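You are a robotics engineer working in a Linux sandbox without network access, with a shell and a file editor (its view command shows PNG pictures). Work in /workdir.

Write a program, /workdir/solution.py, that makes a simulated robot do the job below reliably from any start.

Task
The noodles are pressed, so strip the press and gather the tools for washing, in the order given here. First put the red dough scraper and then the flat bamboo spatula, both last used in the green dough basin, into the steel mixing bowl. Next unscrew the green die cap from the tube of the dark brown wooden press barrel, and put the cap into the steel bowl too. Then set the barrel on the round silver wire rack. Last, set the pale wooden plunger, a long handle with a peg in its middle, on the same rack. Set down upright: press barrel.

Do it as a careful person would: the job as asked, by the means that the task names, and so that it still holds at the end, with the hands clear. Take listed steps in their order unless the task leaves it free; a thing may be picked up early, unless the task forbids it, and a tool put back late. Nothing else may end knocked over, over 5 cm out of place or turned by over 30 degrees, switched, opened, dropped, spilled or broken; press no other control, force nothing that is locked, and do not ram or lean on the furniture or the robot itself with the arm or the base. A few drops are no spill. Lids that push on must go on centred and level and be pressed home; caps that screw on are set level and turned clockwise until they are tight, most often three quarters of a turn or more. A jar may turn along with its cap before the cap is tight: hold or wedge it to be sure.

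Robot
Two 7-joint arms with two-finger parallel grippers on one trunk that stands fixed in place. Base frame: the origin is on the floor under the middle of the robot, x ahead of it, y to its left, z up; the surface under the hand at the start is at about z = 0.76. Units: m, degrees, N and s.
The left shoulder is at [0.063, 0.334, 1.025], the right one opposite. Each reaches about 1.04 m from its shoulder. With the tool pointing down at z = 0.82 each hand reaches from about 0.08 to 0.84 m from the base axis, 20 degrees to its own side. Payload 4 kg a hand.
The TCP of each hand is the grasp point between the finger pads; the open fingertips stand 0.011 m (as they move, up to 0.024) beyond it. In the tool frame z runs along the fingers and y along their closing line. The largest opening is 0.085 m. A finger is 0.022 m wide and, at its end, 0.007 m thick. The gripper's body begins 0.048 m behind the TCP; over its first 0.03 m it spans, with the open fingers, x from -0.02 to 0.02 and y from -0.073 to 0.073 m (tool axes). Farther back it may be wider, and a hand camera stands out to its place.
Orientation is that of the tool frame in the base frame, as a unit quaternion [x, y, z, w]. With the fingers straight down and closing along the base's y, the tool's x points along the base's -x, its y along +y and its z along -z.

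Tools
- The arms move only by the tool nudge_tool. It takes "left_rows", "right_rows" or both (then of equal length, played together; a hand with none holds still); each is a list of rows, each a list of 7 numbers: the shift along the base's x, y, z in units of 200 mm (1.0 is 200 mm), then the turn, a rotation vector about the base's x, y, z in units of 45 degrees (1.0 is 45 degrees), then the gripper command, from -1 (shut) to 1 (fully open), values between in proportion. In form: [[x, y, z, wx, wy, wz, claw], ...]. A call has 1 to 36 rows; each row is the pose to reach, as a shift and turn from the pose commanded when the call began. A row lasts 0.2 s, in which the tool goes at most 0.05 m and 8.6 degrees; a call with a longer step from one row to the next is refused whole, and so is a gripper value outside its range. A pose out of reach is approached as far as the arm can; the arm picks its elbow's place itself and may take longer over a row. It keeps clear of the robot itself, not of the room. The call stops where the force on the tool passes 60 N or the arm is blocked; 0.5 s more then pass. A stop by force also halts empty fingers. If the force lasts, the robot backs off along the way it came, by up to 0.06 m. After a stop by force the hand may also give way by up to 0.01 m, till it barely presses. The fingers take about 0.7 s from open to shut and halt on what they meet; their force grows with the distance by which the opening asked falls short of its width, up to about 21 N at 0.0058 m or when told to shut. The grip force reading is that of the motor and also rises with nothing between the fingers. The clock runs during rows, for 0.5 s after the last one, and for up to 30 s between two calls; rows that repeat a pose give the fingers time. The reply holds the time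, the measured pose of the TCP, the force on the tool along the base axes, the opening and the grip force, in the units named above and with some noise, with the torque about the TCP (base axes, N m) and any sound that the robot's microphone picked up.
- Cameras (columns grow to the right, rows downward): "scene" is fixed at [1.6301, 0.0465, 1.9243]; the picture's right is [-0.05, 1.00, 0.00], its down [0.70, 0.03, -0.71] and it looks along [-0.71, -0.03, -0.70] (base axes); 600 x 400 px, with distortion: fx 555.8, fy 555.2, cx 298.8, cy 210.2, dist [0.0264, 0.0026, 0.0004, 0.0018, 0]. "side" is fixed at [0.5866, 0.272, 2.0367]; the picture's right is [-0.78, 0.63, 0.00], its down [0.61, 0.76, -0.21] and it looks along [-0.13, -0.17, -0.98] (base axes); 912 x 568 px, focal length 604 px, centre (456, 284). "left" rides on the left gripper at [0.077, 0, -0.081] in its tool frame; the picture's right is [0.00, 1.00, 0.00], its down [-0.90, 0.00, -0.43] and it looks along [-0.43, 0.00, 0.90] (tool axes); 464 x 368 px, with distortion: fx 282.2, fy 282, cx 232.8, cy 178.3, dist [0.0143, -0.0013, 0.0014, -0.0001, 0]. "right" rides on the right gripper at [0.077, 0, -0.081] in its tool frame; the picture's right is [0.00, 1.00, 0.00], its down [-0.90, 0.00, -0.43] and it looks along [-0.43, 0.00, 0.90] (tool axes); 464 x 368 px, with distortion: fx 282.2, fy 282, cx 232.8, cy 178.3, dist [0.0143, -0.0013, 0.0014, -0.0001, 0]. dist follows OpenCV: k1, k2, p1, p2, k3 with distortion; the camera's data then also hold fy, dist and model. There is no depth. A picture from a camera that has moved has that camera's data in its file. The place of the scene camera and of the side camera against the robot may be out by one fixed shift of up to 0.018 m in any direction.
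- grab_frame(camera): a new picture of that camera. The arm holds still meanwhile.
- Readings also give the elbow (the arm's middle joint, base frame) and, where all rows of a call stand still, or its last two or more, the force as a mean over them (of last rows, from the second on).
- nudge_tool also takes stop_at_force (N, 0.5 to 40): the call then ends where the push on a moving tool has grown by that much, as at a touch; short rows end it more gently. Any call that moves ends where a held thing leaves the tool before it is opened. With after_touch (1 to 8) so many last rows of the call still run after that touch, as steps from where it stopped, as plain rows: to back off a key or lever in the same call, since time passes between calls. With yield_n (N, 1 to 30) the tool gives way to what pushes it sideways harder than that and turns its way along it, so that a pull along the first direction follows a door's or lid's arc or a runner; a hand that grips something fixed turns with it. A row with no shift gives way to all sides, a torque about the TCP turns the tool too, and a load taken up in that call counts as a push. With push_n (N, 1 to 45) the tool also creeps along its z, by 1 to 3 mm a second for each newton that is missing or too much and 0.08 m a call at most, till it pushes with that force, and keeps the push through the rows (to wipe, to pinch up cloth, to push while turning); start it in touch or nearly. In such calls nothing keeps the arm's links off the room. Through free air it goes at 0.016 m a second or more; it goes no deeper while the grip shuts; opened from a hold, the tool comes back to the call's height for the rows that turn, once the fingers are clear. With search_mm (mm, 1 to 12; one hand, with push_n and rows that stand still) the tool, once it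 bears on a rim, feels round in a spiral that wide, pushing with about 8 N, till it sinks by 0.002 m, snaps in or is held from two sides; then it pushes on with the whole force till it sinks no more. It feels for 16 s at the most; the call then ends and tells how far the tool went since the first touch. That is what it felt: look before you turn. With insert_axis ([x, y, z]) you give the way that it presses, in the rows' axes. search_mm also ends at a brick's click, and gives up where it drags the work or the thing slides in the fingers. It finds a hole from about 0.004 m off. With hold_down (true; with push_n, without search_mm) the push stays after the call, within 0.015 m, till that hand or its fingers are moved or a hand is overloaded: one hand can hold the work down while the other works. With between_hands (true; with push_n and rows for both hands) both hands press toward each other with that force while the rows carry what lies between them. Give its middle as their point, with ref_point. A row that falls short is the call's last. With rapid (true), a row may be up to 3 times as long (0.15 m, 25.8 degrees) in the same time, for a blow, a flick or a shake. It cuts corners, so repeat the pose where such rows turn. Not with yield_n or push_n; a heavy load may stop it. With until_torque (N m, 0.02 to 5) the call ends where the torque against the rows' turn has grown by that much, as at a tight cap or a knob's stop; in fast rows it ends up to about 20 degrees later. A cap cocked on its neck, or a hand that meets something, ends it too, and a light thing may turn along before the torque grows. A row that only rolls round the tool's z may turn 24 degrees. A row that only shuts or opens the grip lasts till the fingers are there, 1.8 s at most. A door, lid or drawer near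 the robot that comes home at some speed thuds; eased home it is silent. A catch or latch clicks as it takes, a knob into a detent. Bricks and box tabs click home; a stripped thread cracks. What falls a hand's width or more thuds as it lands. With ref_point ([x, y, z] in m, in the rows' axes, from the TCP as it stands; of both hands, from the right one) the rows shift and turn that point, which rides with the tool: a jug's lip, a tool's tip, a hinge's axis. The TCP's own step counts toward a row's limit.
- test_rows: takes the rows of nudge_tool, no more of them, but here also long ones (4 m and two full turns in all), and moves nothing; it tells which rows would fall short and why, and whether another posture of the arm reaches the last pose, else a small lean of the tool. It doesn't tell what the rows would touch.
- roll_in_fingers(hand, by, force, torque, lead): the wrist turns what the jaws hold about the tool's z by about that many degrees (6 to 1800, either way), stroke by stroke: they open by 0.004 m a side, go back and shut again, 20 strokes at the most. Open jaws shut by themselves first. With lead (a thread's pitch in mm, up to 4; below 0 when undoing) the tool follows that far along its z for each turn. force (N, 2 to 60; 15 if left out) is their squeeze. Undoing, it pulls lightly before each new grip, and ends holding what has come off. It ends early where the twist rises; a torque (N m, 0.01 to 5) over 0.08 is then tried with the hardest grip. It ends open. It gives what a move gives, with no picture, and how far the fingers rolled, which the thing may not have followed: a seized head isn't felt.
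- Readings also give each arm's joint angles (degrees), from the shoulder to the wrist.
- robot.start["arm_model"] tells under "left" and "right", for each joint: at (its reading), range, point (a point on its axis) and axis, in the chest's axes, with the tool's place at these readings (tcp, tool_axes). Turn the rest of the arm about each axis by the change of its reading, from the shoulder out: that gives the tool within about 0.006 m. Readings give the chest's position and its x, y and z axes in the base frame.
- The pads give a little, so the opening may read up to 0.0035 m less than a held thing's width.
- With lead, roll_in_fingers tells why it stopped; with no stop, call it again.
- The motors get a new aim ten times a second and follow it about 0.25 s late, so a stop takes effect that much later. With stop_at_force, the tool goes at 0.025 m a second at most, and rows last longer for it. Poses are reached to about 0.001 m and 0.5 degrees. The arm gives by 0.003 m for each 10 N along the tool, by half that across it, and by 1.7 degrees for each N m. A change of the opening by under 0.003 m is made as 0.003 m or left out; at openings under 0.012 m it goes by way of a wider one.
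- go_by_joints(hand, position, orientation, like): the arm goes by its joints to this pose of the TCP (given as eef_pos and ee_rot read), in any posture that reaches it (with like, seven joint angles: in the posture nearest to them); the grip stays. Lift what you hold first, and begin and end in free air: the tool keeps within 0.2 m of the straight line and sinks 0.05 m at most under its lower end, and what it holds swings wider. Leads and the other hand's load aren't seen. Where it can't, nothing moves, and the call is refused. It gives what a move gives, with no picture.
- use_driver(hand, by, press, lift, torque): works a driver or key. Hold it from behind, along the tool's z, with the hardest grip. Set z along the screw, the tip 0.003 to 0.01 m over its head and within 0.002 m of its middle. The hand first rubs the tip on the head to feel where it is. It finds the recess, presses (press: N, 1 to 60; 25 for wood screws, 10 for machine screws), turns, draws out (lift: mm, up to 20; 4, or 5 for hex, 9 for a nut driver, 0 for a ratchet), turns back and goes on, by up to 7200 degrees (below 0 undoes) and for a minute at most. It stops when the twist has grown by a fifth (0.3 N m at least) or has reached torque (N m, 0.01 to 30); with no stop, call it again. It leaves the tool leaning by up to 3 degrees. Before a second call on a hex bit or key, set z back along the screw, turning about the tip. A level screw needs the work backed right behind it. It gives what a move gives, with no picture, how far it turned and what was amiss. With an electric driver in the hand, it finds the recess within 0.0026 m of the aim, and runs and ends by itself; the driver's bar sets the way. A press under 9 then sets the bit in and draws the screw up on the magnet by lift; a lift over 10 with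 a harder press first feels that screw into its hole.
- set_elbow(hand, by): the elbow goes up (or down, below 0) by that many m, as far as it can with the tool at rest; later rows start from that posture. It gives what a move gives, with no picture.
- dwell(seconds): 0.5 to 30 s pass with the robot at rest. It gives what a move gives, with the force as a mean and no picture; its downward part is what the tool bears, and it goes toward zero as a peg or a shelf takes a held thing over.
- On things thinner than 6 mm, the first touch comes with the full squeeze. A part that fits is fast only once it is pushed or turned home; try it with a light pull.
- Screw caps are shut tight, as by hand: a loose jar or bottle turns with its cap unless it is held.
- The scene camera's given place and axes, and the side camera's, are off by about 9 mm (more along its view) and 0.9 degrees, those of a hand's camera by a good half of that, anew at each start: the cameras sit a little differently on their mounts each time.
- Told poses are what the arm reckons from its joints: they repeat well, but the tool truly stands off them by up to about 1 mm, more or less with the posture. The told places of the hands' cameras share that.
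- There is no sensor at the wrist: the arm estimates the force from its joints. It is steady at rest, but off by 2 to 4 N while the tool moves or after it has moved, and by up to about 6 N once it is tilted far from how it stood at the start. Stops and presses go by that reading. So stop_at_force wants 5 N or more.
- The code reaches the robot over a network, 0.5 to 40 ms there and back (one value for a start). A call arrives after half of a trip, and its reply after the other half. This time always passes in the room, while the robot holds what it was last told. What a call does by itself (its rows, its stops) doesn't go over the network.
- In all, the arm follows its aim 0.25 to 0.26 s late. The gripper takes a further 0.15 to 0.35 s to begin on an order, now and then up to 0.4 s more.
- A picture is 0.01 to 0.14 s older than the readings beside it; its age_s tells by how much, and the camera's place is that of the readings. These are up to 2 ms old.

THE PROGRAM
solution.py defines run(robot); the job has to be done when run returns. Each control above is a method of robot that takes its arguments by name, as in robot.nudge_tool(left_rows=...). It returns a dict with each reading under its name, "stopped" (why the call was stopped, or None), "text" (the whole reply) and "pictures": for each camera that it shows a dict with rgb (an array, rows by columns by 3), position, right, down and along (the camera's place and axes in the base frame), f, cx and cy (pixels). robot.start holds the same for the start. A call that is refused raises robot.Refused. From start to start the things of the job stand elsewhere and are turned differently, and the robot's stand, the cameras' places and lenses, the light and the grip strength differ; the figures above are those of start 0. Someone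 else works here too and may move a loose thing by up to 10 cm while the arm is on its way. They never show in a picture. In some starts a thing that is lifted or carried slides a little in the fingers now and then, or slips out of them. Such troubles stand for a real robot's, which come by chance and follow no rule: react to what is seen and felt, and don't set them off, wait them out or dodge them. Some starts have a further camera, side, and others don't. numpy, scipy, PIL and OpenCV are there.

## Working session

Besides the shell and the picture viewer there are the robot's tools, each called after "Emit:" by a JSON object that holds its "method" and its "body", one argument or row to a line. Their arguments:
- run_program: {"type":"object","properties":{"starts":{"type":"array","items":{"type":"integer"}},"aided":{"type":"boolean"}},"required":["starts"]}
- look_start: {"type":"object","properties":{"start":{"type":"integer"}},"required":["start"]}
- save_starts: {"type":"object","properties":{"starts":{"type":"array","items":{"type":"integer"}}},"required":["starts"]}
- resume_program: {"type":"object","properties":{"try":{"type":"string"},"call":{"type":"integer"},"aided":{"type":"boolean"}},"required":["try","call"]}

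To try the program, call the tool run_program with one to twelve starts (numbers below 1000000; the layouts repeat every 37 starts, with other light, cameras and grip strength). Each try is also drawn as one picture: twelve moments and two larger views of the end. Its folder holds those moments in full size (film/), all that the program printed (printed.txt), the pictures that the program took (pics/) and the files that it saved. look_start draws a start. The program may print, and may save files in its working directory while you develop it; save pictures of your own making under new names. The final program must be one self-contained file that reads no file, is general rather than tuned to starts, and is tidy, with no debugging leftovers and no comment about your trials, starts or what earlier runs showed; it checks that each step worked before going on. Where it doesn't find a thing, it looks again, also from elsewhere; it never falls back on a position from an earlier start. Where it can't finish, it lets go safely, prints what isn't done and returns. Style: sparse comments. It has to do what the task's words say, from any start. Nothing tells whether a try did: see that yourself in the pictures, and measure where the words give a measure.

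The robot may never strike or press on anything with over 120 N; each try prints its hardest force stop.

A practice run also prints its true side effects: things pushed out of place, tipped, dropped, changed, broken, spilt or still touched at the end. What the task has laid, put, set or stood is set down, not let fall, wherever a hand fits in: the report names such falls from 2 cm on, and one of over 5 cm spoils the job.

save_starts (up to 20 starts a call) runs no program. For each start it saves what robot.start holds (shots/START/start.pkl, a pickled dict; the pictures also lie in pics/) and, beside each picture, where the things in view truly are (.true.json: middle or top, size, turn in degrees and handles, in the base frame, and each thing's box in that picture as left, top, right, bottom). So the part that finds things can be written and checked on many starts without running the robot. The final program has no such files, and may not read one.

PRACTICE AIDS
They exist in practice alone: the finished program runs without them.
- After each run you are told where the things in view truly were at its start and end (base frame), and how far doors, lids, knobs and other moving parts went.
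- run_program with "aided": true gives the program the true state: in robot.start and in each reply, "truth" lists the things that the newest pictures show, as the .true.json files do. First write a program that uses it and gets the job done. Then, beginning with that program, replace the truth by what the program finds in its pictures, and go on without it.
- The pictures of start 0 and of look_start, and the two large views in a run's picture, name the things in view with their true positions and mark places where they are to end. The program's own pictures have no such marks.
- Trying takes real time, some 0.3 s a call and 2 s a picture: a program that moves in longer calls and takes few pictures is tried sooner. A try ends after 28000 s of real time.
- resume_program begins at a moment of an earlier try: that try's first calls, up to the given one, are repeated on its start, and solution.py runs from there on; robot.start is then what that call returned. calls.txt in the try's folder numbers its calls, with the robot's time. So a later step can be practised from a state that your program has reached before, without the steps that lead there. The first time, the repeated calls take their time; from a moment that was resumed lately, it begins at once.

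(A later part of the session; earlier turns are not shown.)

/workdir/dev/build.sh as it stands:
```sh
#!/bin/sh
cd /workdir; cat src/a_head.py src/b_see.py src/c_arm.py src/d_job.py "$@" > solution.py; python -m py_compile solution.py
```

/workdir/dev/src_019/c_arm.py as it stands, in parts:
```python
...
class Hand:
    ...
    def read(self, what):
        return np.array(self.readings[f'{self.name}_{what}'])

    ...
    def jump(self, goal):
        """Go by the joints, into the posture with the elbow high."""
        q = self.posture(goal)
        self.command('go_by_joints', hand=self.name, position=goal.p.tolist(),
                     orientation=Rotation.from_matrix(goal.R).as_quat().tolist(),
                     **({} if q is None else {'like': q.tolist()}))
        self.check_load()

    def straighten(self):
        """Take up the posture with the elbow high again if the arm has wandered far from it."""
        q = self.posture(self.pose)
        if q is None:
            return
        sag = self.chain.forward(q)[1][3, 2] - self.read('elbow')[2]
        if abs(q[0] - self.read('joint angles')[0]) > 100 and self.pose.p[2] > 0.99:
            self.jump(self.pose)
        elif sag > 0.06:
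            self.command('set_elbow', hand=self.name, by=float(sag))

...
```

View /workdir/dev/m1.png

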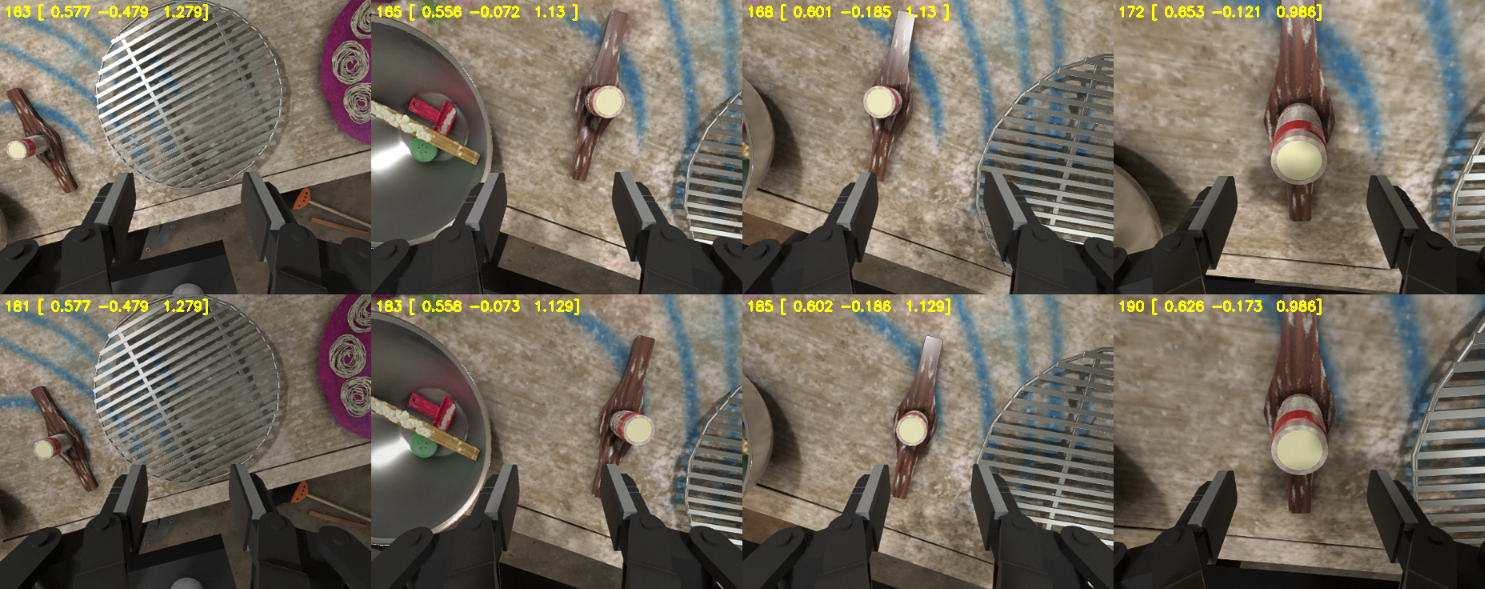

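Emit:
{"method": "run_program", "body": {
  "starts": [212,213,214,215,216,217,218,219,220,221,222,223]
}}

```text
start 212: the program ran to its end; ended at 350 s after 208 calls; force stops 0; side effects: none; picture: runs/020_start212/film.png
truly, at the start (base frame, m): dough scraper middle [0.58, 0.438, 0.86], turned -142.0 degrees; steel mixing bowl middle [0.49, 0.05, 0.822], turned -90.0 degrees; bamboo spatula middle [0.407, 0.361, 0.855], turned 99.0 degrees; noodle press barrel middle [0.544, -0.218, 0.807], turned 1.0 degrees; die cap middle [0.544, -0.218, 0.851], turned 1.0 degrees; steaming rack top [0.573, -0.529, 0.81], turned -16.0 degrees; noodle press plunger middle [0.94, -0.168, 0.817], turned -3.0 degrees
truly, at the end (base frame, m): dough scraper middle [0.509, 0.057, 0.773], turned 88.0 degrees; steel mixing bowl middle [0.49, 0.051, 0.822], turned -90.0 degrees; bamboo spatula middle [0.506, 0.056, 0.806], turned 88.0 degrees; noodle press barrel middle [0.531, -0.569, 0.857], turned -40.0 degrees; die cap middle [0.458, 0.059, 0.77], turned 157.0 degrees; steaming rack top [0.573, -0.529, 0.81], turned -16.0 degrees; noodle press plunger middle [0.612, -0.489, 0.867], turned -38.0 degrees; dough basin middle [0.5, 0.393, 0.835], turned -90.0 degrees; cassava dough middle [0.497, 0.386, 0.808]; steaming rack middle [0.573, -0.529, 0.786], turned -16.0 degrees
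All done.

start 213: the program ran to its end; ended at 366 s after 194 calls; force stops 0; side effects: none; picture: runs/020_start213/film.png
truly, at the start (base frame, m): dough scraper middle [0.53, 0.488, 0.86], turned -142.0 degrees; steel mixing bowl middle [0.44, 0.1, 0.822], turned -90.0 degrees; bamboo spatula middle [0.357, 0.411, 0.855], turned 99.0 degrees; noodle press barrel middle [0.533, -0.244, 0.807], turned -5.0 degrees; die cap middle [0.533, -0.244, 0.851], turned -5.0 degrees; steaming rack top [0.497, -0.52, 0.81], turned 176.0 degrees; noodle press plunger middle [0.871, -0.245, 0.817], turned -5.0 degrees; steaming rack middle [0.497, -0.52, 0.786], turned 176.0 degrees
truly, at the end (base frame, m): dough scraper middle [0.456, 0.102, 0.773], turned 88.0 degrees; steel mixing bowl middle [0.44, 0.1, 0.822], turned -90.0 degrees; bamboo spatula middle [0.457, 0.098, 0.806], turned 88.0 degrees; noodle press barrel middle [0.456, -0.561, 0.857], turned -40.0 degrees; die cap middle [0.407, 0.108, 0.77], turned 139.0 degrees; steaming rack top [0.497, -0.52, 0.81], turned 176.0 degrees; noodle press plunger middle [0.537, -0.482, 0.867], turned -41.0 degrees; dough basin middle [0.45, 0.443, 0.835], turned -90.0 degrees; cassava dough middle [0.447, 0.436, 0.809]; steaming rack middle [0.497, -0.52, 0.786], turned 176.0 degrees
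Trying again: it found no way there; nothing moved
All done.

start 214: the program ran to its end; ended at 375 s after 209 calls; force stops 0; side effects: none; picture: runs/020_start214/film.png
truly, at the start (base frame, m): dough scraper middle [0.429, 0.588, 0.86], turned -142.0 degrees; steel mixing bowl middle [0.34, 0.2, 0.822], turned -90.0 degrees; bamboo spatula middle [0.257, 0.511, 0.855], turned 99.0 degrees; noodle press barrel middle [0.491, -0.089, 0.807], turned -28.0 degrees; die cap middle [0.491, -0.089, 0.851], turned -28.0 degrees; steaming rack top [0.443, -0.431, 0.81], turned -86.0 degrees; noodle press plunger middle [0.905, -0.096, 0.817], turned -70.0 degrees; steaming rack middle [0.443, -0.431, 0.786], turned -86.0 degrees
truly, at the end (base frame, m): dough scraper middle [0.357, 0.204, 0.773], turned 88.0 degrees; steel mixing bowl middle [0.34, 0.2, 0.822], turned -90.0 degrees; bamboo spatula middle [0.356, 0.2, 0.806], turned 89.0 degrees; noodle press barrel middle [0.4, -0.471, 0.857], turned -62.0 degrees; die cap middle [0.307, 0.206, 0.77], turned 113.0 degrees; steaming rack top [0.443, -0.431, 0.81], turned -86.0 degrees; noodle press plunger middle [0.483, -0.392, 0.867], turned -60.0 degrees; dough basin middle [0.35, 0.543, 0.835], turned -90.0 degrees; cassava dough middle [0.346, 0.536, 0.809]; steaming rack middle [0.443, -0.431, 0.786], turned -86.0 degrees; raw noodle nest middle [0.457, -0.728, 0.77]
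All done.

start 215: the program ran to its end; ended at 378 s after 209 calls; force stops 0; side effects: none; picture: runs/020_start215/film.png
truly, at the start (base frame, m): dough scraper middle [0.43, 0.488, 0.86], turned -142.0 degrees; steel mixing bowl middle [0.34, 0.1, 0.822], turned -90.0 degrees; bamboo spatula middle [0.257, 0.411, 0.855], turned 99.0 degrees; noodle press barrel middle [0.47, -0.182, 0.807], turned 165.0 degrees; die cap middle [0.47, -0.182, 0.851], turned 165.0 degrees; steaming rack top [0.438, -0.513, 0.81], turned -166.0 degrees; noodle press plunger middle [0.878, -0.019, 0.817], turned -71.0 degrees; steaming rack middle [0.438, -0.513, 0.786], turned -166.0 degrees
truly, at the end (base frame, m): dough scraper middle [0.362, 0.106, 0.773], turned 88.0 degrees; steel mixing bowl middle [0.34, 0.1, 0.822], turned -90.0 degrees; bamboo spatula middle [0.341, 0.103, 0.804], turned -89.0 degrees; noodle press barrel middle [0.399, -0.551, 0.857], turned 120.0 degrees; die cap middle [0.309, 0.102, 0.77], turned -35.0 degrees; steaming rack top [0.438, -0.513, 0.81], turned -166.0 degrees; noodle press plunger middle [0.48, -0.476, 0.867], turned -60.0 degrees; dough basin middle [0.35, 0.443, 0.835], turned -90.0 degrees; steaming rack middle [0.438, -0.513, 0.786], turned -166.0 degrees; cassava dough middle [0.347, 0.436, 0.809]
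All done.

start 216: the program ran to its end; ended at 380 s after 221 calls; force stops 0; side effects: none; picture: runs/020_start216/film.png
truly, at the start (base frame, m): dough scraper middle [0.53, 0.488, 0.86], turned -142.0 degrees; steel mixing bowl middle [0.44, 0.1, 0.822], turned -90.0 degrees; bamboo spatula middle [0.357, 0.411, 0.855], turned 99.0 degrees; noodle press barrel middle [0.533, -0.241, 0.807], turned -164.0 degrees; die cap middle [0.533, -0.241, 0.851], turned -164.0 degrees; steaming rack top [0.47, -0.542, 0.81], turned -7.0 degrees; noodle press plunger middle [0.974, -0.185, 0.817], turned -33.0 degrees
truly, at the end (base frame, m): dough scraper middle [0.463, 0.104, 0.773], turned 88.0 degrees; steel mixing bowl middle [0.44, 0.1, 0.822], turned -90.0 degrees; bamboo spatula middle [0.435, 0.1, 0.804], turned -96.0 degrees; noodle press barrel middle [0.429, -0.585, 0.857], turned 120.0 degrees; die cap middle [0.408, 0.099, 0.77], turned -25.0 degrees; steaming rack top [0.47, -0.542, 0.81], turned -7.0 degrees; noodle press plunger middle [0.508, -0.507, 0.867], turned -60.0 degrees; dough basin middle [0.45, 0.443, 0.835], turned -90.0 degrees; cassava dough middle [0.447, 0.436, 0.809]; steaming rack middle [0.47, -0.542, 0.786], turned -7.0 degrees
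All done.

start 217: the program ran to its end; ended at 371 s after 207 calls; force stops 0; side effects: none; picture: runs/020_start217/film.png
truly, at the start (base frame, m): dough scraper middle [0.63, 0.538, 0.86], turned -142.0 degrees; steel mixing bowl middle [0.54, 0.15, 0.822], turned -90.0 degrees; bamboo spatula middle [0.457, 0.461, 0.855], turned 99.0 degrees; noodle press barrel middle [0.6, -0.13, 0.807], turned 0.0 degrees; die cap middle [0.6, -0.13, 0.851], turned 0.0 degrees; steaming rack top [0.689, -0.412, 0.81], turned -13.0 degrees; noodle press plunger middle [0.996, -0.03, 0.817], turned -167.0 degrees; dough basin middle [0.55, 0.493, 0.835], turned -90.0 degrees; cassava dough middle [0.547, 0.486, 0.809]
truly, at the end (base frame, m): dough scraper middle [0.559, 0.141, 0.773], turned -92.0 degrees; steel mixing bowl middle [0.54, 0.15, 0.822], turned -90.0 degrees; bamboo spatula middle [0.558, 0.149, 0.81], turned 90.0 degrees; noodle press barrel middle [0.687, -0.473, 0.857], turned 20.0 degrees; die cap middle [0.52, 0.131, 0.77], turned -156.0 degrees; steaming rack top [0.689, -0.412, 0.81], turned -13.0 degrees; noodle press plunger middle [0.711, -0.37, 0.867], turned -160.0 degrees; dough basin middle [0.55, 0.493, 0.835], turned -90.0 degrees; cassava dough middle [0.547, 0.486, 0.809]
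All done.

start 218: the program ran to its end; ended at 370 s after 204 calls; force stops 0; side effects: none; picture: runs/020_start218/film.png
truly, at the start (base frame, m): dough scraper middle [0.53, 0.488, 0.86], turned -142.0 degrees; steel mixing bowl middle [0.44, 0.1, 0.822], turned -90.0 degrees; bamboo spatula middle [0.357, 0.411, 0.855], turned 99.0 degrees; noodle press barrel middle [0.538, -0.159, 0.807], turned 7.0 degrees; die cap middle [0.538, -0.159, 0.851], turned 7.0 degrees; steaming rack top [0.546, -0.467, 0.81], turned 82.0 degrees; noodle press plunger middle [0.981, -0.072, 0.817], turned -137.0 degrees; dough basin middle [0.45, 0.443, 0.835], turned -90.0 degrees; cassava dough middle [0.447, 0.436, 0.809]; steaming rack middle [0.546, -0.467, 0.786], turned 82.0 degrees
truly, at the end (base frame, m): dough scraper middle [0.457, 0.103, 0.773], turned 88.0 degrees; steel mixing bowl middle [0.44, 0.1, 0.822], turned -90.0 degrees; bamboo spatula middle [0.458, 0.1, 0.806], turned 88.0 degrees; noodle press barrel middle [0.506, -0.508, 0.857], turned -40.0 degrees; die cap middle [0.407, 0.108, 0.77], turned 152.0 degrees; steaming rack top [0.546, -0.467, 0.81], turned 82.0 degrees; noodle press plunger middle [0.587, -0.427, 0.867], turned 140.0 degrees; dough basin middle [0.45, 0.443, 0.835], turned -90.0 degrees; cassava dough middle [0.447, 0.436, 0.809]; steaming rack middle [0.546, -0.467, 0.786], turned 82.0 degrees
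All done.

start 219: the program ran to its end; ended at 377 s after 206 calls; force stops 0; side effects: none; picture: runs/020_start219/film.png
truly, at the start (base frame, m): dough scraper middle [0.429, 0.388, 0.86], turned -142.0 degrees; steel mixing bowl middle [0.34, 0.0, 0.822], turned -90.0 degrees; bamboo spatula middle [0.257, 0.311, 0.855], turned 99.0 degrees; noodle press barrel middle [0.4, -0.28, 0.807], turned 0.0 degrees; die cap middle [0.4, -0.28, 0.851], turned 0.0 degrees; steaming rack top [0.443, -0.588, 0.81], turned 13.0 degrees; noodle press plunger middle [0.803, -0.254, 0.817], turned 166.0 degrees; dough basin middle [0.35, 0.343, 0.835], turned -90.0 degrees; cassava dough middle [0.347, 0.336, 0.809]; mesh steaming mat middle [0.649, 0.253, 0.763], its own corners [[0.559, 0.424, 0.763], [0.525, 0.089, 0.763], [0.821, 0.126, 0.763], [0.812, 0.375, 0.763]], 100% lying open; mesh steaming mat middle [0.648, 0.253, 0.761], its own corners [[0.559, 0.423, 0.761], [0.527, 0.091, 0.761], [0.795, 0.104, 0.761], [0.81, 0.374, 0.761]], 100% lying open; mesh steaming mat middle [0.642, 0.243, 0.764], its own corners [[0.539, 0.386, 0.764], [0.505, 0.109, 0.763], [0.804, 0.127, 0.764], [0.8, 0.327, 0.764]], 100% lying open
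truly, at the end (base frame, m): dough scraper middle [0.36, 0.006, 0.773], turned 90.0 degrees; steel mixing bowl middle [0.341, 0.001, 0.822], turned -90.0 degrees; bamboo spatula middle [0.349, -0.001, 0.808], turned 87.0 degrees; noodle press barrel middle [0.401, -0.624, 0.857], turned -60.0 degrees; die cap middle [0.31, 0.01, 0.77], turned 124.0 degrees; steaming rack top [0.443, -0.588, 0.81], turned 13.0 degrees; noodle press plunger middle [0.483, -0.547, 0.867], turned 120.0 degrees; steaming rack middle [0.443, -0.588, 0.786], turned 13.0 degrees; dough basin middle [0.35, 0.343, 0.835], turned -90.0 degrees; cassava dough middle [0.347, 0.336, 0.809]
All done.

start 220: the program ran to its end; ended at 332 s after 184 calls; force stops 0; side effects: none; picture: runs/020_start220/film.png
truly, at the start (base frame, m): dough scraper middle [0.48, 0.538, 0.86], turned -142.0 degrees; steel mixing bowl middle [0.39, 0.15, 0.822], turned -90.0 degrees; bamboo spatula middle [0.307, 0.461, 0.855], turned 99.0 degrees; noodle press barrel middle [0.528, -0.114, 0.807], turned 3.0 degrees; die cap middle [0.528, -0.114, 0.851], turned 3.0 degrees; steaming rack top [0.438, -0.457, 0.81], turned 106.0 degrees; noodle press plunger middle [0.754, 0.026, 0.817], turned -84.0 degrees; steaming rack middle [0.438, -0.457, 0.786], turned 106.0 degrees; dough basin middle [0.4, 0.493, 0.835], turned -90.0 degrees
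truly, at the end (base frame, m): dough scraper middle [0.408, 0.156, 0.773], turned 89.0 degrees; steel mixing bowl middle [0.39, 0.15, 0.822], turned -90.0 degrees; bamboo spatula middle [0.408, 0.15, 0.806], turned 89.0 degrees; noodle press barrel middle [0.394, -0.495, 0.857], turned -40.0 degrees; die cap middle [0.356, 0.15, 0.77], turned 158.0 degrees; steaming rack top [0.438, -0.457, 0.81], turned 106.0 degrees; noodle press plunger middle [0.477, -0.416, 0.867], turned -40.0 degrees; dough basin middle [0.4, 0.493, 0.835], turned -90.0 degrees; cassava dough middle [0.397, 0.486, 0.809]; steaming rack middle [0.438, -0.457, 0.786], turned 106.0 degrees
All done.

start 221: the program ran to its end; ended at 371 s after 204 calls; force stops 0; side effects: none; picture: runs/020_start221/film.png
truly, at the start (base frame, m): dough scraper middle [0.48, 0.538, 0.86], turned -142.0 degrees; steel mixing bowl middle [0.39, 0.15, 0.822], turned -90.0 degrees; bamboo spatula middle [0.307, 0.461, 0.855], turned 99.0 degrees; noodle press barrel middle [0.524, -0.149, 0.807], turned 2.0 degrees; die cap middle [0.524, -0.149, 0.851], turned 2.0 degrees; steaming rack top [0.591, -0.483, 0.81], turned 87.0 degrees; noodle press plunger middle [0.946, -0.014, 0.817], turned -113.0 degrees; dough basin middle [0.4, 0.493, 0.835], turned -90.0 degrees; cassava dough middle [0.397, 0.486, 0.809]
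truly, at the end (base frame, m): dough scraper middle [0.406, 0.155, 0.773], turned 88.0 degrees; steel mixing bowl middle [0.39, 0.15, 0.822], turned -90.0 degrees; bamboo spatula middle [0.405, 0.156, 0.806], turned -92.0 degrees; noodle press barrel middle [0.551, -0.524, 0.857], turned -40.0 degrees; die cap middle [0.357, 0.158, 0.77], turned 146.0 degrees; steaming rack top [0.591, -0.483, 0.81], turned 87.0 degrees; noodle press plunger middle [0.629, -0.442, 0.867], turned 140.0 degrees; dough basin middle [0.4, 0.493, 0.835], turned -90.0 degrees; cassava dough middle [0.397, 0.486, 0.809]; steaming rack middle [0.591, -0.483, 0.786], turned 87.0 degrees
All done.

start 222: the program ran to its end; ended at 391 s after 227 calls; force stops 0; side effects: none; picture: runs/020_start222/film.png
truly, at the start (base frame, m): dough scraper middle [0.48, 0.538, 0.86], turned -142.0 degrees; steel mixing bowl middle [0.39, 0.15, 0.822], turned -90.0 degrees; bamboo spatula middle [0.307, 0.461, 0.855], turned 99.0 degrees; noodle press barrel middle [0.487, -0.154, 0.807], turned -154.0 degrees; die cap middle [0.487, -0.154, 0.851], turned -154.0 degrees; steaming rack top [0.55, -0.45, 0.81], turned -90.0 degrees; noodle press plunger middle [0.935, -0.013, 0.817], turned -118.0 degrees; dough basin middle [0.4, 0.493, 0.835], turned -90.0 degrees; cassava dough middle [0.397, 0.486, 0.809]
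truly, at the end (base frame, m): dough scraper middle [0.409, 0.157, 0.773], turned 90.0 degrees; steel mixing bowl middle [0.39, 0.15, 0.822], turned -90.0 degrees; bamboo spatula middle [0.405, 0.155, 0.806], turned -91.0 degrees; noodle press barrel middle [0.508, -0.49, 0.857], turned 140.0 degrees; die cap middle [0.357, 0.151, 0.77], turned 33.0 degrees; steaming rack top [0.55, -0.45, 0.81], turned -90.0 degrees; noodle press plunger middle [0.589, -0.411, 0.867], turned 140.0 degrees; dough basin middle [0.4, 0.493, 0.835], turned -90.0 degrees; cassava dough middle [0.397, 0.486, 0.809]; steaming rack middle [0.55, -0.45, 0.786], turned -90.0 degrees
All done.

start 223: the program ran to its end; ended at 338 s after 189 calls; force stops 0; side effects: none; picture: runs/020_start223/film.png
truly, at the start (base frame, m): dough scraper middle [0.58, 0.438, 0.86], turned -142.0 degrees; steel mixing bowl middle [0.49, 0.05, 0.822], turned -90.0 degrees; bamboo spatula middle [0.407, 0.361, 0.855], turned 99.0 degrees; noodle press barrel middle [0.55, -0.23, 0.807], turned 0.0 degrees; die cap middle [0.55, -0.23, 0.851], turned 0.0 degrees; steaming rack top [0.657, -0.567, 0.81], turned -107.0 degrees; noodle press plunger middle [0.878, -0.088, 0.817], turned 57.0 degrees; dough basin middle [0.5, 0.393, 0.835], turned -90.0 degrees; cassava dough middle [0.497, 0.386, 0.809]
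truly, at the end (base frame, m): dough scraper middle [0.512, 0.054, 0.773], turned 80.0 degrees; steel mixing bowl middle [0.491, 0.051, 0.822], turned -89.0 degrees; bamboo spatula middle [0.487, 0.052, 0.805], turned 80.0 degrees; noodle press barrel middle [0.616, -0.606, 0.857], turned -20.0 degrees; die cap middle [0.458, 0.05, 0.775], turned 168.0 degrees; steaming rack top [0.657, -0.567, 0.81], turned -107.0 degrees; noodle press plunger middle [0.698, -0.527, 0.867], turned -20.0 degrees; dough basin middle [0.5, 0.393, 0.835], turned -90.0 degrees; cassava dough middle [0.496, 0.386, 0.808]; steaming rack middle [0.657, -0.567, 0.786], turned -107.0 degrees
All done.
```

```bash
cd /workdir; grep -n -v -E "nudge_tool|grab_frame" runs/020_start213/calls.txt; sed -n 94,125p runs/020_start213/calls.txt | tr '\n' ';'; echo; grep -c go_by_joints runs/019_*/calls.txt runs/020_*/calls.txt | tr '\n' ' '
```

```text
1:1 6.4 s go_by_joints
3:3 13.5 s go_by_joints
113:113 202.8 s go_by_joints
123:123 245.8 s roll_in_fingers
94 149.8 s nudge_tool;95 153.1 s nudge_tool;96 153.1 s grab_frame;97 155.3 s nudge_tool;98 156.1 s nudge_tool;99 156.1 s grab_frame;100 161.0 s nudge_tool;101 162.2 s nudge_tool;102 163.5 s nudge_tool;103 170.1 s nudge_tool;104 176.7 s nudge_tool;105 179.2 s nudge_tool;106 179.2 s grab_frame;107 181.3 s nudge_tool;108 181.4 s grab_frame;109 186.3 s nudge_tool;110 187.0 s nudge_tool;111 188.5 s nudge_tool;112 194.2 s nudge_tool;113 202.8 s go_by_joints;114 204.1 s nudge_tool;115 204.1 s grab_frame;116 210.4 s nudge_tool;117 211.7 s nudge_tool;118 213.5 s nudge_tool;119 214.4 s nudge_tool;120 214.4 s grab_frame;121 215.4 s nudge_tool;122 217.8 s nudge_tool;123 245.8 s roll_in_fingers;124 253.5 s nudge_tool;125 256.0 s nudge_tool;
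runs/019_start200/calls.txt:3 runs/019_start201/calls.txt:2 runs/019_start202/calls.txt:2 runs/019_start203/calls.txt:2 runs/019_start204/calls.txt:2 runs/019_start205/calls.txt:3 runs/019_start206/calls.txt:2 runs/019_start207/calls.txt:2 runs/019_start208/calls.txt:3 runs/019_start209/calls.txt:2 runs/019_start210/calls.txt:2 runs/019_start211/calls.txt:3 runs/020_start212/calls.txt:2 runs/020_start213/calls.txt:3 runs/020_start214/calls.txt:2 runs/020_start215/calls.txt:3 runs/020_start216/calls.txt:2 runs/020_start217/calls.txt:2 runs/020_start218/calls.txt:3 runs/020_start219/calls.txt:3 runs/020_start220/calls.txt:2 runs/020_start221/calls.txt:3 runs/020_start222/calls.txt:3 runs/020_start223/calls.txt:2 
```

View /workdir/runs/020_start213/film.png

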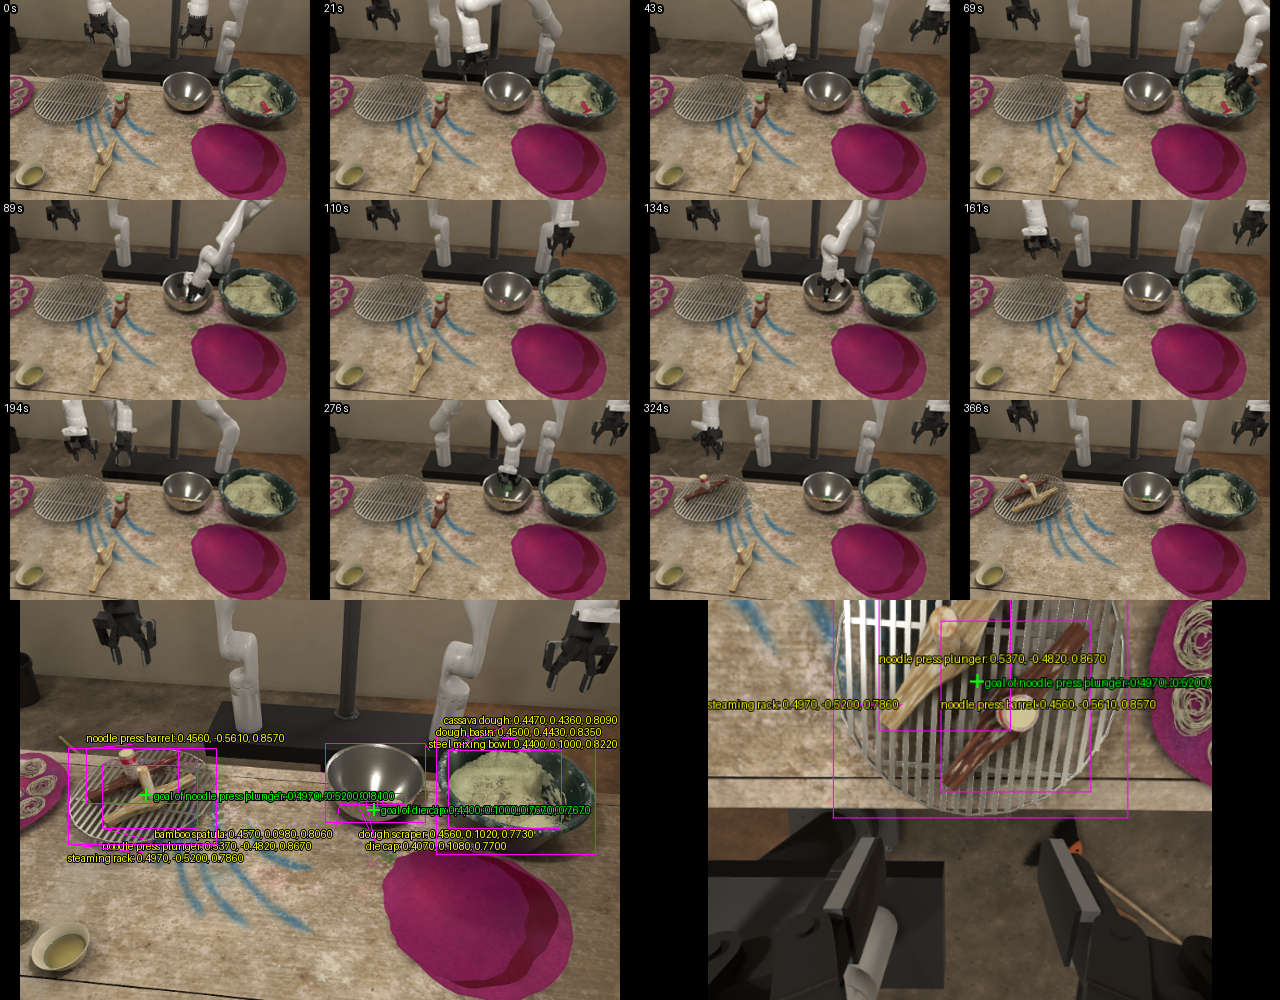

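```bash
cd /workdir; python - <<'E'
p='src/c_arm.py'; s=open(p).read()
old="""            self.jump(self.pose)
        elif sag"""
new="""            with contextlib.suppress(self.robot.Refused):
                self.jump(self.pose)
        elif sag"""
assert old in s; s=s.replace(old,new)
open(p,'w').write(s)
E
dev/build.sh; cp -r src dev/src_021; md5sum solution.py
```

```text
3c99c83a41e231bc4c102f8b6bdb3ce4  solution.py
```

Emit:
{"method": "run_program", "body": {
  "starts": [224,225,226,227,228,229,230,231,232,233,234,235]
}}

```text
start 224: the program ran to its end; ended at 370 s after 207 calls; force stops 0; side effects: none; picture: runs/021_start224/film.png
truly, at the start (base frame, m): dough scraper middle [0.479, 0.438, 0.86], turned -142.0 degrees; steel mixing bowl middle [0.39, 0.05, 0.822], turned -90.0 degrees; bamboo spatula middle [0.307, 0.361, 0.855], turned 99.0 degrees; noodle press barrel middle [0.603, -0.164, 0.807], turned 104.0 degrees; die cap middle [0.603, -0.164, 0.851], turned 104.0 degrees; steaming rack top [0.506, -0.579, 0.81], turned -172.0 degrees; noodle press plunger middle [0.852, -0.126, 0.817], turned -94.0 degrees; dough basin middle [0.4, 0.393, 0.835], turned -90.0 degrees
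truly, at the end (base frame, m): dough scraper middle [0.409, 0.054, 0.773], turned 89.0 degrees; steel mixing bowl middle [0.39, 0.05, 0.822], turned -90.0 degrees; bamboo spatula middle [0.408, 0.05, 0.806], turned 89.0 degrees; noodle press barrel middle [0.545, -0.619, 0.857], turned 39.0 degrees; die cap middle [0.359, 0.058, 0.77], turned -124.0 degrees; steaming rack top [0.506, -0.579, 0.81], turned -172.0 degrees; noodle press plunger middle [0.466, -0.537, 0.867], turned -140.0 degrees; dough basin middle [0.4, 0.393, 0.835], turned -90.0 degrees; cassava dough middle [0.397, 0.386, 0.809]; steaming rack middle [0.506, -0.579, 0.786], turned -172.0 degrees
All done.

start 225: the program ran to its end; ended at 332 s after 184 calls; force stops 0; side effects: none; picture: runs/021_start225/film.png
truly, at the start (base frame, m): dough scraper middle [0.43, 0.488, 0.86], turned -142.0 degrees; steel mixing bowl middle [0.34, 0.1, 0.822], turned -90.0 degrees; bamboo spatula middle [0.257, 0.411, 0.855], turned 99.0 degrees; noodle press barrel middle [0.529, -0.157, 0.807], turned -19.0 degrees; die cap middle [0.529, -0.157, 0.851], turned -19.0 degrees; steaming rack top [0.503, -0.531, 0.81], turned 1.0 degrees; noodle press plunger middle [0.88, -0.178, 0.817], turned -121.0 degrees
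truly, at the end (base frame, m): dough scraper middle [0.361, 0.105, 0.773], turned 90.0 degrees; steel mixing bowl middle [0.34, 0.1, 0.822], turned -90.0 degrees; bamboo spatula middle [0.336, 0.105, 0.804], turned 89.0 degrees; noodle press barrel middle [0.464, -0.574, 0.857], turned -60.0 degrees; die cap middle [0.308, 0.1, 0.77], turned 140.0 degrees; steaming rack top [0.503, -0.531, 0.81], turned 1.0 degrees; noodle press plunger middle [0.542, -0.49, 0.867], turned -60.0 degrees; dough basin middle [0.35, 0.443, 0.835], turned -90.0 degrees; cassava dough middle [0.347, 0.436, 0.809]; steaming rack middle [0.503, -0.531, 0.786], turned 1.0 degrees
All done.

start 226: the program ran to its end; ended at 387 s after 226 calls; force stops 0; side effects: none; picture: runs/021_start226/film.png
truly, at the start (base frame, m): dough scraper middle [0.529, 0.488, 0.86], turned -142.0 degrees; steel mixing bowl middle [0.44, 0.1, 0.822], turned -90.0 degrees; bamboo spatula middle [0.357, 0.411, 0.855], turned 99.0 degrees; noodle press barrel middle [0.553, -0.219, 0.807], turned -165.0 degrees; die cap middle [0.553, -0.219, 0.851], turned -165.0 degrees; steaming rack top [0.502, -0.517, 0.81], turned 93.0 degrees; noodle press plunger middle [0.963, 0.02, 0.817], turned -159.0 degrees; dough basin middle [0.45, 0.443, 0.835], turned -90.0 degrees; steaming rack middle [0.502, -0.517, 0.786], turned 93.0 degrees; cassava dough middle [0.447, 0.436, 0.809]
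truly, at the end (base frame, m): dough scraper middle [0.46, 0.104, 0.773], turned 88.0 degrees; steel mixing bowl middle [0.44, 0.1, 0.822], turned -90.0 degrees; bamboo spatula middle [0.46, 0.1, 0.807], turned 88.0 degrees; noodle press barrel middle [0.462, -0.558, 0.857], turned 120.0 degrees; die cap middle [0.408, 0.101, 0.77], turned -28.0 degrees; steaming rack top [0.502, -0.517, 0.81], turned 93.0 degrees; noodle press plunger middle [0.542, -0.477, 0.867], turned 120.0 degrees; dough basin middle [0.45, 0.443, 0.835], turned -90.0 degrees; cassava dough middle [0.447, 0.436, 0.809]; steaming rack middle [0.502, -0.517, 0.786], turned 93.0 degrees
All done.

start 227: the program ran to its end; ended at 365 s after 206 calls; force stops 0; side effects: none; picture: runs/021_start227/film.png
truly, at the start (base frame, m): dough scraper middle [0.48, 0.438, 0.86], turned -142.0 degrees; steel mixing bowl middle [0.39, 0.05, 0.822], turned -90.0 degrees; bamboo spatula middle [0.307, 0.361, 0.855], turned 99.0 degrees; noodle press barrel middle [0.583, -0.206, 0.807], turned 175.0 degrees; die cap middle [0.583, -0.206, 0.851], turned 175.0 degrees; steaming rack top [0.503, -0.546, 0.81], turned 78.0 degrees; noodle press plunger middle [0.904, -0.153, 0.817], turned 0.0 degrees; dough basin middle [0.4, 0.393, 0.835], turned -90.0 degrees; cassava dough middle [0.397, 0.386, 0.809]; top mesh mat of the pile middle [0.685, 0.229, 0.765], its own corners [[0.568, 0.366, 0.765], [0.575, 0.117, 0.764], [0.815, 0.118, 0.764], [0.852, 0.331, 0.765]], 100% lying open; mesh steaming mat middle [0.693, 0.293, 0.764], its own corners [[0.589, 0.436, 0.764], [0.555, 0.159, 0.763], [0.854, 0.177, 0.764], [0.851, 0.377, 0.764]], 100% lying open; steaming rack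 middle [0.503, -0.546, 0.786], turned 78.0 degrees; mesh steaming mat middle [0.699, 0.302, 0.763], its own corners [[0.609, 0.474, 0.763], [0.575, 0.139, 0.763], [0.871, 0.176, 0.763], [0.862, 0.425, 0.763]], 100% lying open
truly, at the end (base frame, m): dough scraper middle [0.41, 0.059, 0.773], turned 84.0 degrees; steel mixing bowl middle [0.39, 0.05, 0.822], turned -90.0 degrees; bamboo spatula middle [0.385, 0.05, 0.804], turned 81.0 degrees; noodle press barrel middle [0.464, -0.587, 0.857], turned 146.0 degrees; die cap middle [0.356, 0.049, 0.77], turned -22.0 degrees; steaming rack top [0.503, -0.546, 0.81], turned 78.0 degrees; noodle press plunger middle [0.544, -0.507, 0.867], turned -40.0 degrees; dough basin middle [0.4, 0.393, 0.835], turned -90.0 degrees; cassava dough middle [0.397, 0.386, 0.809]; steaming rack middle [0.503, -0.546, 0.786], turned 78.0 degrees
All done.

start 228: the program ran to its end; ended at 361 s after 205 calls; force stops 0; side effects: none; picture: runs/021_start228/film.png
truly, at the start (base frame, m): dough scraper middle [0.58, 0.538, 0.86], turned -142.0 degrees; steel mixing bowl middle [0.49, 0.15, 0.822], turned -90.0 degrees; bamboo spatula middle [0.407, 0.461, 0.855], turned 99.0 degrees; noodle press barrel middle [0.589, -0.144, 0.807], turned 1.0 degrees; die cap middle [0.589, -0.144, 0.851], turned 1.0 degrees; steaming rack top [0.595, -0.457, 0.81], turned 79.0 degrees; noodle press plunger middle [0.945, -0.064, 0.817], turned 28.0 degrees; dough basin middle [0.5, 0.493, 0.835], turned -90.0 degrees; cassava dough middle [0.497, 0.486, 0.809]
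truly, at the end (base frame, m): dough scraper middle [0.508, 0.156, 0.773], turned 88.0 degrees; steel mixing bowl middle [0.49, 0.151, 0.822], turned -90.0 degrees; bamboo spatula middle [0.503, 0.152, 0.805], turned -93.0 degrees; noodle press barrel middle [0.555, -0.495, 0.857], turned -40.0 degrees; die cap middle [0.458, 0.16, 0.77], turned 140.0 degrees; steaming rack top [0.595, -0.457, 0.81], turned 79.0 degrees; noodle press plunger middle [0.633, -0.416, 0.867], turned -40.0 degrees; dough basin middle [0.5, 0.493, 0.835], turned -90.0 degrees; cassava dough middle [0.497, 0.486, 0.809]; steaming rack middle [0.595, -0.457, 0.786], turned 79.0 degrees
All done.

start 229: the program ran to its end; ended at 353 s after 201 calls; force stops 0; side effects: none; picture: runs/021_start229/film.png
truly, at the start (base frame, m): dough scraper middle [0.53, 0.488, 0.86], turned -142.0 degrees; steel mixing bowl middle [0.44, 0.1, 0.822], turned -90.0 degrees; bamboo spatula middle [0.357, 0.411, 0.855], turned 99.0 degrees; noodle press barrel middle [0.5, -0.18, 0.807], turned 0.0 degrees; die cap middle [0.5, -0.18, 0.851], turned 0.0 degrees; steaming rack top [0.491, -0.459, 0.81], turned 91.0 degrees; noodle press plunger middle [0.857, -0.305, 0.817], turned 177.0 degrees; steaming rack middle [0.491, -0.459, 0.786], turned 91.0 degrees
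truly, at the end (base frame, m): dough scraper middle [0.462, 0.104, 0.773], turned 83.0 degrees; steel mixing bowl middle [0.44, 0.1, 0.822], turned -90.0 degrees; bamboo spatula middle [0.437, 0.1, 0.805], turned -98.0 degrees; noodle press barrel middle [0.45, -0.497, 0.857], turned -42.0 degrees; die cap middle [0.407, 0.099, 0.77], turned 162.0 degrees; steaming rack top [0.491, -0.459, 0.81], turned 91.0 degrees; noodle press plunger middle [0.531, -0.419, 0.867], turned 140.0 degrees; dough basin middle [0.45, 0.443, 0.835], turned -90.0 degrees; cassava dough middle [0.447, 0.436, 0.809]; steaming rack middle [0.491, -0.459, 0.786], turned 91.0 degrees
Trying again: the barrel slipped out
All done.

start 230: the program ran to its end; ended at 392 s after 239 calls; force stops 0; side effects: none; picture: runs/021_start230/film.png
truly, at the start (base frame, m): dough scraper middle [0.53, 0.488, 0.86], turned -142.0 degrees; steel mixing bowl middle [0.44, 0.1, 0.822], turned -90.0 degrees; bamboo spatula middle [0.357, 0.411, 0.855], turned 99.0 degrees; noodle press barrel middle [0.399, -0.244, 0.807], turned -177.0 degrees; die cap middle [0.399, -0.244, 0.851], turned -177.0 degrees; steaming rack top [0.6, -0.5, 0.81], turned -90.0 degrees; noodle press plunger middle [0.901, -0.153, 0.817], turned -126.0 degrees
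truly, at the end (base frame, m): dough scraper middle [0.458, 0.107, 0.773], turned 88.0 degrees; steel mixing bowl middle [0.44, 0.1, 0.822], turned -90.0 degrees; bamboo spatula middle [0.458, 0.099, 0.806], turned 88.0 degrees; noodle press barrel middle [0.559, -0.544, 0.857], turned 140.0 degrees; die cap middle [0.407, 0.102, 0.77], turned -31.0 degrees; steaming rack top [0.6, -0.5, 0.81], turned -90.0 degrees; noodle press plunger middle [0.638, -0.46, 0.867], turned 139.0 degrees; dough basin middle [0.45, 0.443, 0.835], turned -90.0 degrees; cassava dough middle [0.447, 0.436, 0.809]; steaming rack middle [0.6, -0.5, 0.786], turned -90.0 degrees
Trying again: the barrel may have moved
All done.

start 231: the program ran to its end; ended at 367 s after 208 calls; force stops 0; side effects: none; picture: runs/021_start231/film.png
truly, at the start (base frame, m): dough scraper middle [0.48, 0.538, 0.86], turned -142.0 degrees; steel mixing bowl middle [0.39, 0.15, 0.822], turned -90.0 degrees; bamboo spatula middle [0.307, 0.461, 0.855], turned 99.0 degrees; noodle press barrel middle [0.526, -0.205, 0.807], turned -180.0 degrees; die cap middle [0.526, -0.205, 0.851], turned -180.0 degrees; steaming rack top [0.424, -0.481, 0.81], turned 171.0 degrees; noodle press plunger middle [0.967, -0.057, 0.817], turned -6.0 degrees; steaming rack middle [0.424, -0.481, 0.786], turned 171.0 degrees
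truly, at the end (base frame, m): dough scraper middle [0.41, 0.154, 0.773], turned 83.0 degrees; steel mixing bowl middle [0.39, 0.15, 0.822], turned -90.0 degrees; bamboo spatula middle [0.388, 0.149, 0.804], turned 89.0 degrees; noodle press barrel middle [0.384, -0.521, 0.857], turned 140.0 degrees; die cap middle [0.357, 0.15, 0.775], turned -16.0 degrees; steaming rack top [0.424, -0.481, 0.81], turned 171.0 degrees; noodle press plunger middle [0.461, -0.44, 0.867], turned -40.0 degrees; dough basin middle [0.4, 0.493, 0.835], turned -90.0 degrees; cassava dough middle [0.397, 0.486, 0.808]; steaming rack middle [0.424, -0.481, 0.786], turned 171.0 degrees
All done.

start 232: the program ran to its end; ended at 385 s after 228 calls; force stops 0; side effects: none; picture: runs/021_start232/film.png
truly, at the start (base frame, m): dough scraper middle [0.58, 0.438, 0.86], turned -142.0 degrees; steel mixing bowl middle [0.49, 0.05, 0.822], turned -90.0 degrees; bamboo spatula middle [0.407, 0.361, 0.855], turned 99.0 degrees; noodle press barrel middle [0.638, -0.171, 0.807], turned -174.0 degrees; die cap middle [0.638, -0.171, 0.851], turned -174.0 degrees; steaming rack top [0.641, -0.519, 0.81], turned -178.0 degrees; noodle press plunger middle [0.928, -0.17, 0.817], turned 139.0 degrees; dough basin middle [0.5, 0.393, 0.835], turned -90.0 degrees; cassava dough middle [0.497, 0.386, 0.809]
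truly, at the end (base frame, m): dough scraper middle [0.506, 0.057, 0.773], turned 86.0 degrees; steel mixing bowl middle [0.49, 0.05, 0.822], turned -91.0 degrees; bamboo spatula middle [0.509, 0.056, 0.806], turned 88.0 degrees; noodle press barrel middle [0.638, -0.582, 0.857], turned 180.0 degrees; die cap middle [0.459, 0.059, 0.775], turned -15.0 degrees; steaming rack top [0.641, -0.519, 0.81], turned -178.0 degrees; noodle press plunger middle [0.68, -0.481, 0.867], turned -180.0 degrees; dough basin middle [0.5, 0.393, 0.835], turned -90.0 degrees; cassava dough middle [0.496, 0.387, 0.808]; steaming rack middle [0.641, -0.519, 0.786], turned -178.0 degrees
Trying again: the barrel slipped out
All done.

start 233: the program ran to its end; ended at 398 s after 226 calls; force stops 0; side effects: none; picture: runs/021_start233/film.png
truly, at the start (base frame, m): dough scraper middle [0.43, 0.488, 0.86], turned -142.0 degrees; steel mixing bowl middle [0.309, 0.093, 0.822], turned 180.0 degrees; bamboo spatula middle [0.257, 0.411, 0.855], turned 99.0 degrees; noodle press barrel middle [0.539, -0.042, 0.807], turned -83.0 degrees; die cap middle [0.539, -0.042, 0.851], turned -83.0 degrees; steaming rack top [0.516, -0.49, 0.81], turned 9.0 degrees; noodle press plunger middle [0.964, -0.082, 0.817], turned 87.0 degrees; dough basin middle [0.35, 0.443, 0.835], turned -90.0 degrees; top mesh mat of the pile middle [0.635, 0.279, 0.765], its own corners [[0.518, 0.416, 0.765], [0.525, 0.167, 0.764], [0.765, 0.168, 0.764], [0.802, 0.381, 0.765]], 100% lying open; cassava dough middle [0.347, 0.436, 0.809]; mesh steaming mat middle [0.643, 0.343, 0.764], its own corners [[0.539, 0.486, 0.764], [0.505, 0.209, 0.763], [0.804, 0.227, 0.764], [0.801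, 0.427, 0.764]], 100% lying open
truly, at the end (base frame, m): dough scraper middle [0.328, 0.096, 0.773], turned 83.0 degrees; steel mixing bowl middle [0.309, 0.093, 0.822], turned 180.0 degrees; bamboo spatula middle [0.327, 0.09, 0.806], turned 84.0 degrees; noodle press barrel middle [0.556, -0.533, 0.857], turned -141.0 degrees; die cap middle [0.278, 0.101, 0.77], turned 51.0 degrees; steaming rack top [0.516, -0.49, 0.81], turned 9.0 degrees; noodle press plunger middle [0.477, -0.452, 0.867], turned 41.0 degrees; dough basin middle [0.35, 0.443, 0.835], turned -90.0 degrees; cassava dough middle [0.347, 0.436, 0.809]; steaming rack middle [0.516, -0.49, 0.786], turned 9.0 degrees
Trying again: the fingers met something on their way in
All done.

start 234: the program ran to its end; ended at 363 s after 202 calls; force stops 0; side effects: none; picture: runs/021_start234/film.png
truly, at the start (base frame, m): dough scraper middle [0.43, 0.488, 0.86], turned -142.0 degrees; steel mixing bowl middle [0.34, 0.1, 0.822], turned -90.0 degrees; bamboo spatula middle [0.257, 0.411, 0.855], turned 99.0 degrees; noodle press barrel middle [0.5, -0.187, 0.807], turned 8.0 degrees; die cap middle [0.5, -0.187, 0.851], turned 8.0 degrees; steaming rack top [0.555, -0.538, 0.81], turned 177.0 degrees; noodle press plunger middle [0.723, -0.133, 0.817], turned -93.0 degrees; dough basin middle [0.35, 0.443, 0.835], turned -90.0 degrees; top mesh mat of the pile middle [0.635, 0.279, 0.765], its own corners [[0.518, 0.416, 0.765], [0.525, 0.167, 0.764], [0.765, 0.168, 0.764], [0.802, 0.381, 0.765]], 100% lying open; cassava dough middle [0.347, 0.436, 0.809]; mesh steaming mat middle [0.643, 0.343, 0.764], its own corners [[0.539, 0.486, 0.764], [0.505, 0.209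, 0.763], [0.804, 0.227, 0.764], [0.801, 0.427, 0.764]], 100% lying open; mesh steaming mat middle [0.649, 0.352, 0.763], its own corners [[0.559, 0.524, 0.763], [0.525, 0.189, 0.763], [0.821, 0.226, 0.763], [0.812, 0.475, 0.763]], 100% lying open
truly, at the end (base frame, m): dough scraper middle [0.358, 0.107, 0.773], turned 91.0 degrees; steel mixing bowl middle [0.34, 0.102, 0.822], turned -90.0 degrees; bamboo spatula middle [0.358, 0.102, 0.806], turned 88.0 degrees; noodle press barrel middle [0.514, -0.577, 0.857], turned -40.0 degrees; die cap middle [0.312, 0.112, 0.77], turned 139.0 degrees; steaming rack top [0.555, -0.538, 0.81], turned 177.0 degrees; noodle press plunger middle [0.596, -0.5, 0.867], turned -40.0 degrees; dough basin middle [0.35, 0.443, 0.835], turned -90.0 degrees; cassava dough middle [0.346, 0.436, 0.809]; steaming rack middle [0.555, -0.538, 0.786], turned 177.0 degrees
All done.

start 235: the program ran to its end; ended at 355 s after 205 calls; force stops 0; side effects: none; picture: runs/021_start235/film.png
truly, at the start (base frame, m): dough scraper middle [0.53, 0.488, 0.86], turned -142.0 degrees; steel mixing bowl middle [0.44, 0.1, 0.822], turned -90.0 degrees; bamboo spatula middle [0.357, 0.411, 0.855], turned 99.0 degrees; noodle press barrel middle [0.621, -0.139, 0.807], turned -10.0 degrees; die cap middle [0.621, -0.139, 0.851], turned -10.0 degrees; steaming rack top [0.468, -0.519, 0.81], turned -10.0 degrees; noodle press plunger middle [0.95, -0.242, 0.817], turned 13.0 degrees; dough basin middle [0.45, 0.443, 0.835], turned -90.0 degrees; cassava dough middle [0.447, 0.436, 0.809]
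truly, at the end (base frame, m): dough scraper middle [0.458, 0.103, 0.773], turned 88.0 degrees; steel mixing bowl middle [0.44, 0.1, 0.822], turned -90.0 degrees; bamboo spatula middle [0.459, 0.099, 0.807], turned 88.0 degrees; noodle press barrel middle [0.427, -0.557, 0.857], turned -65.0 degrees; die cap middle [0.408, 0.107, 0.77], turned 138.0 degrees; steaming rack top [0.468, -0.519, 0.81], turned -10.0 degrees; noodle press plunger middle [0.507, -0.477, 0.867], turned -60.0 degrees; dough basin middle [0.45, 0.443, 0.835], turned -90.0 degrees; steaming rack middle [0.468, -0.519, 0.786], turned -10.0 degrees; cassava dough middle [0.447, 0.436, 0.808]
All done.
```

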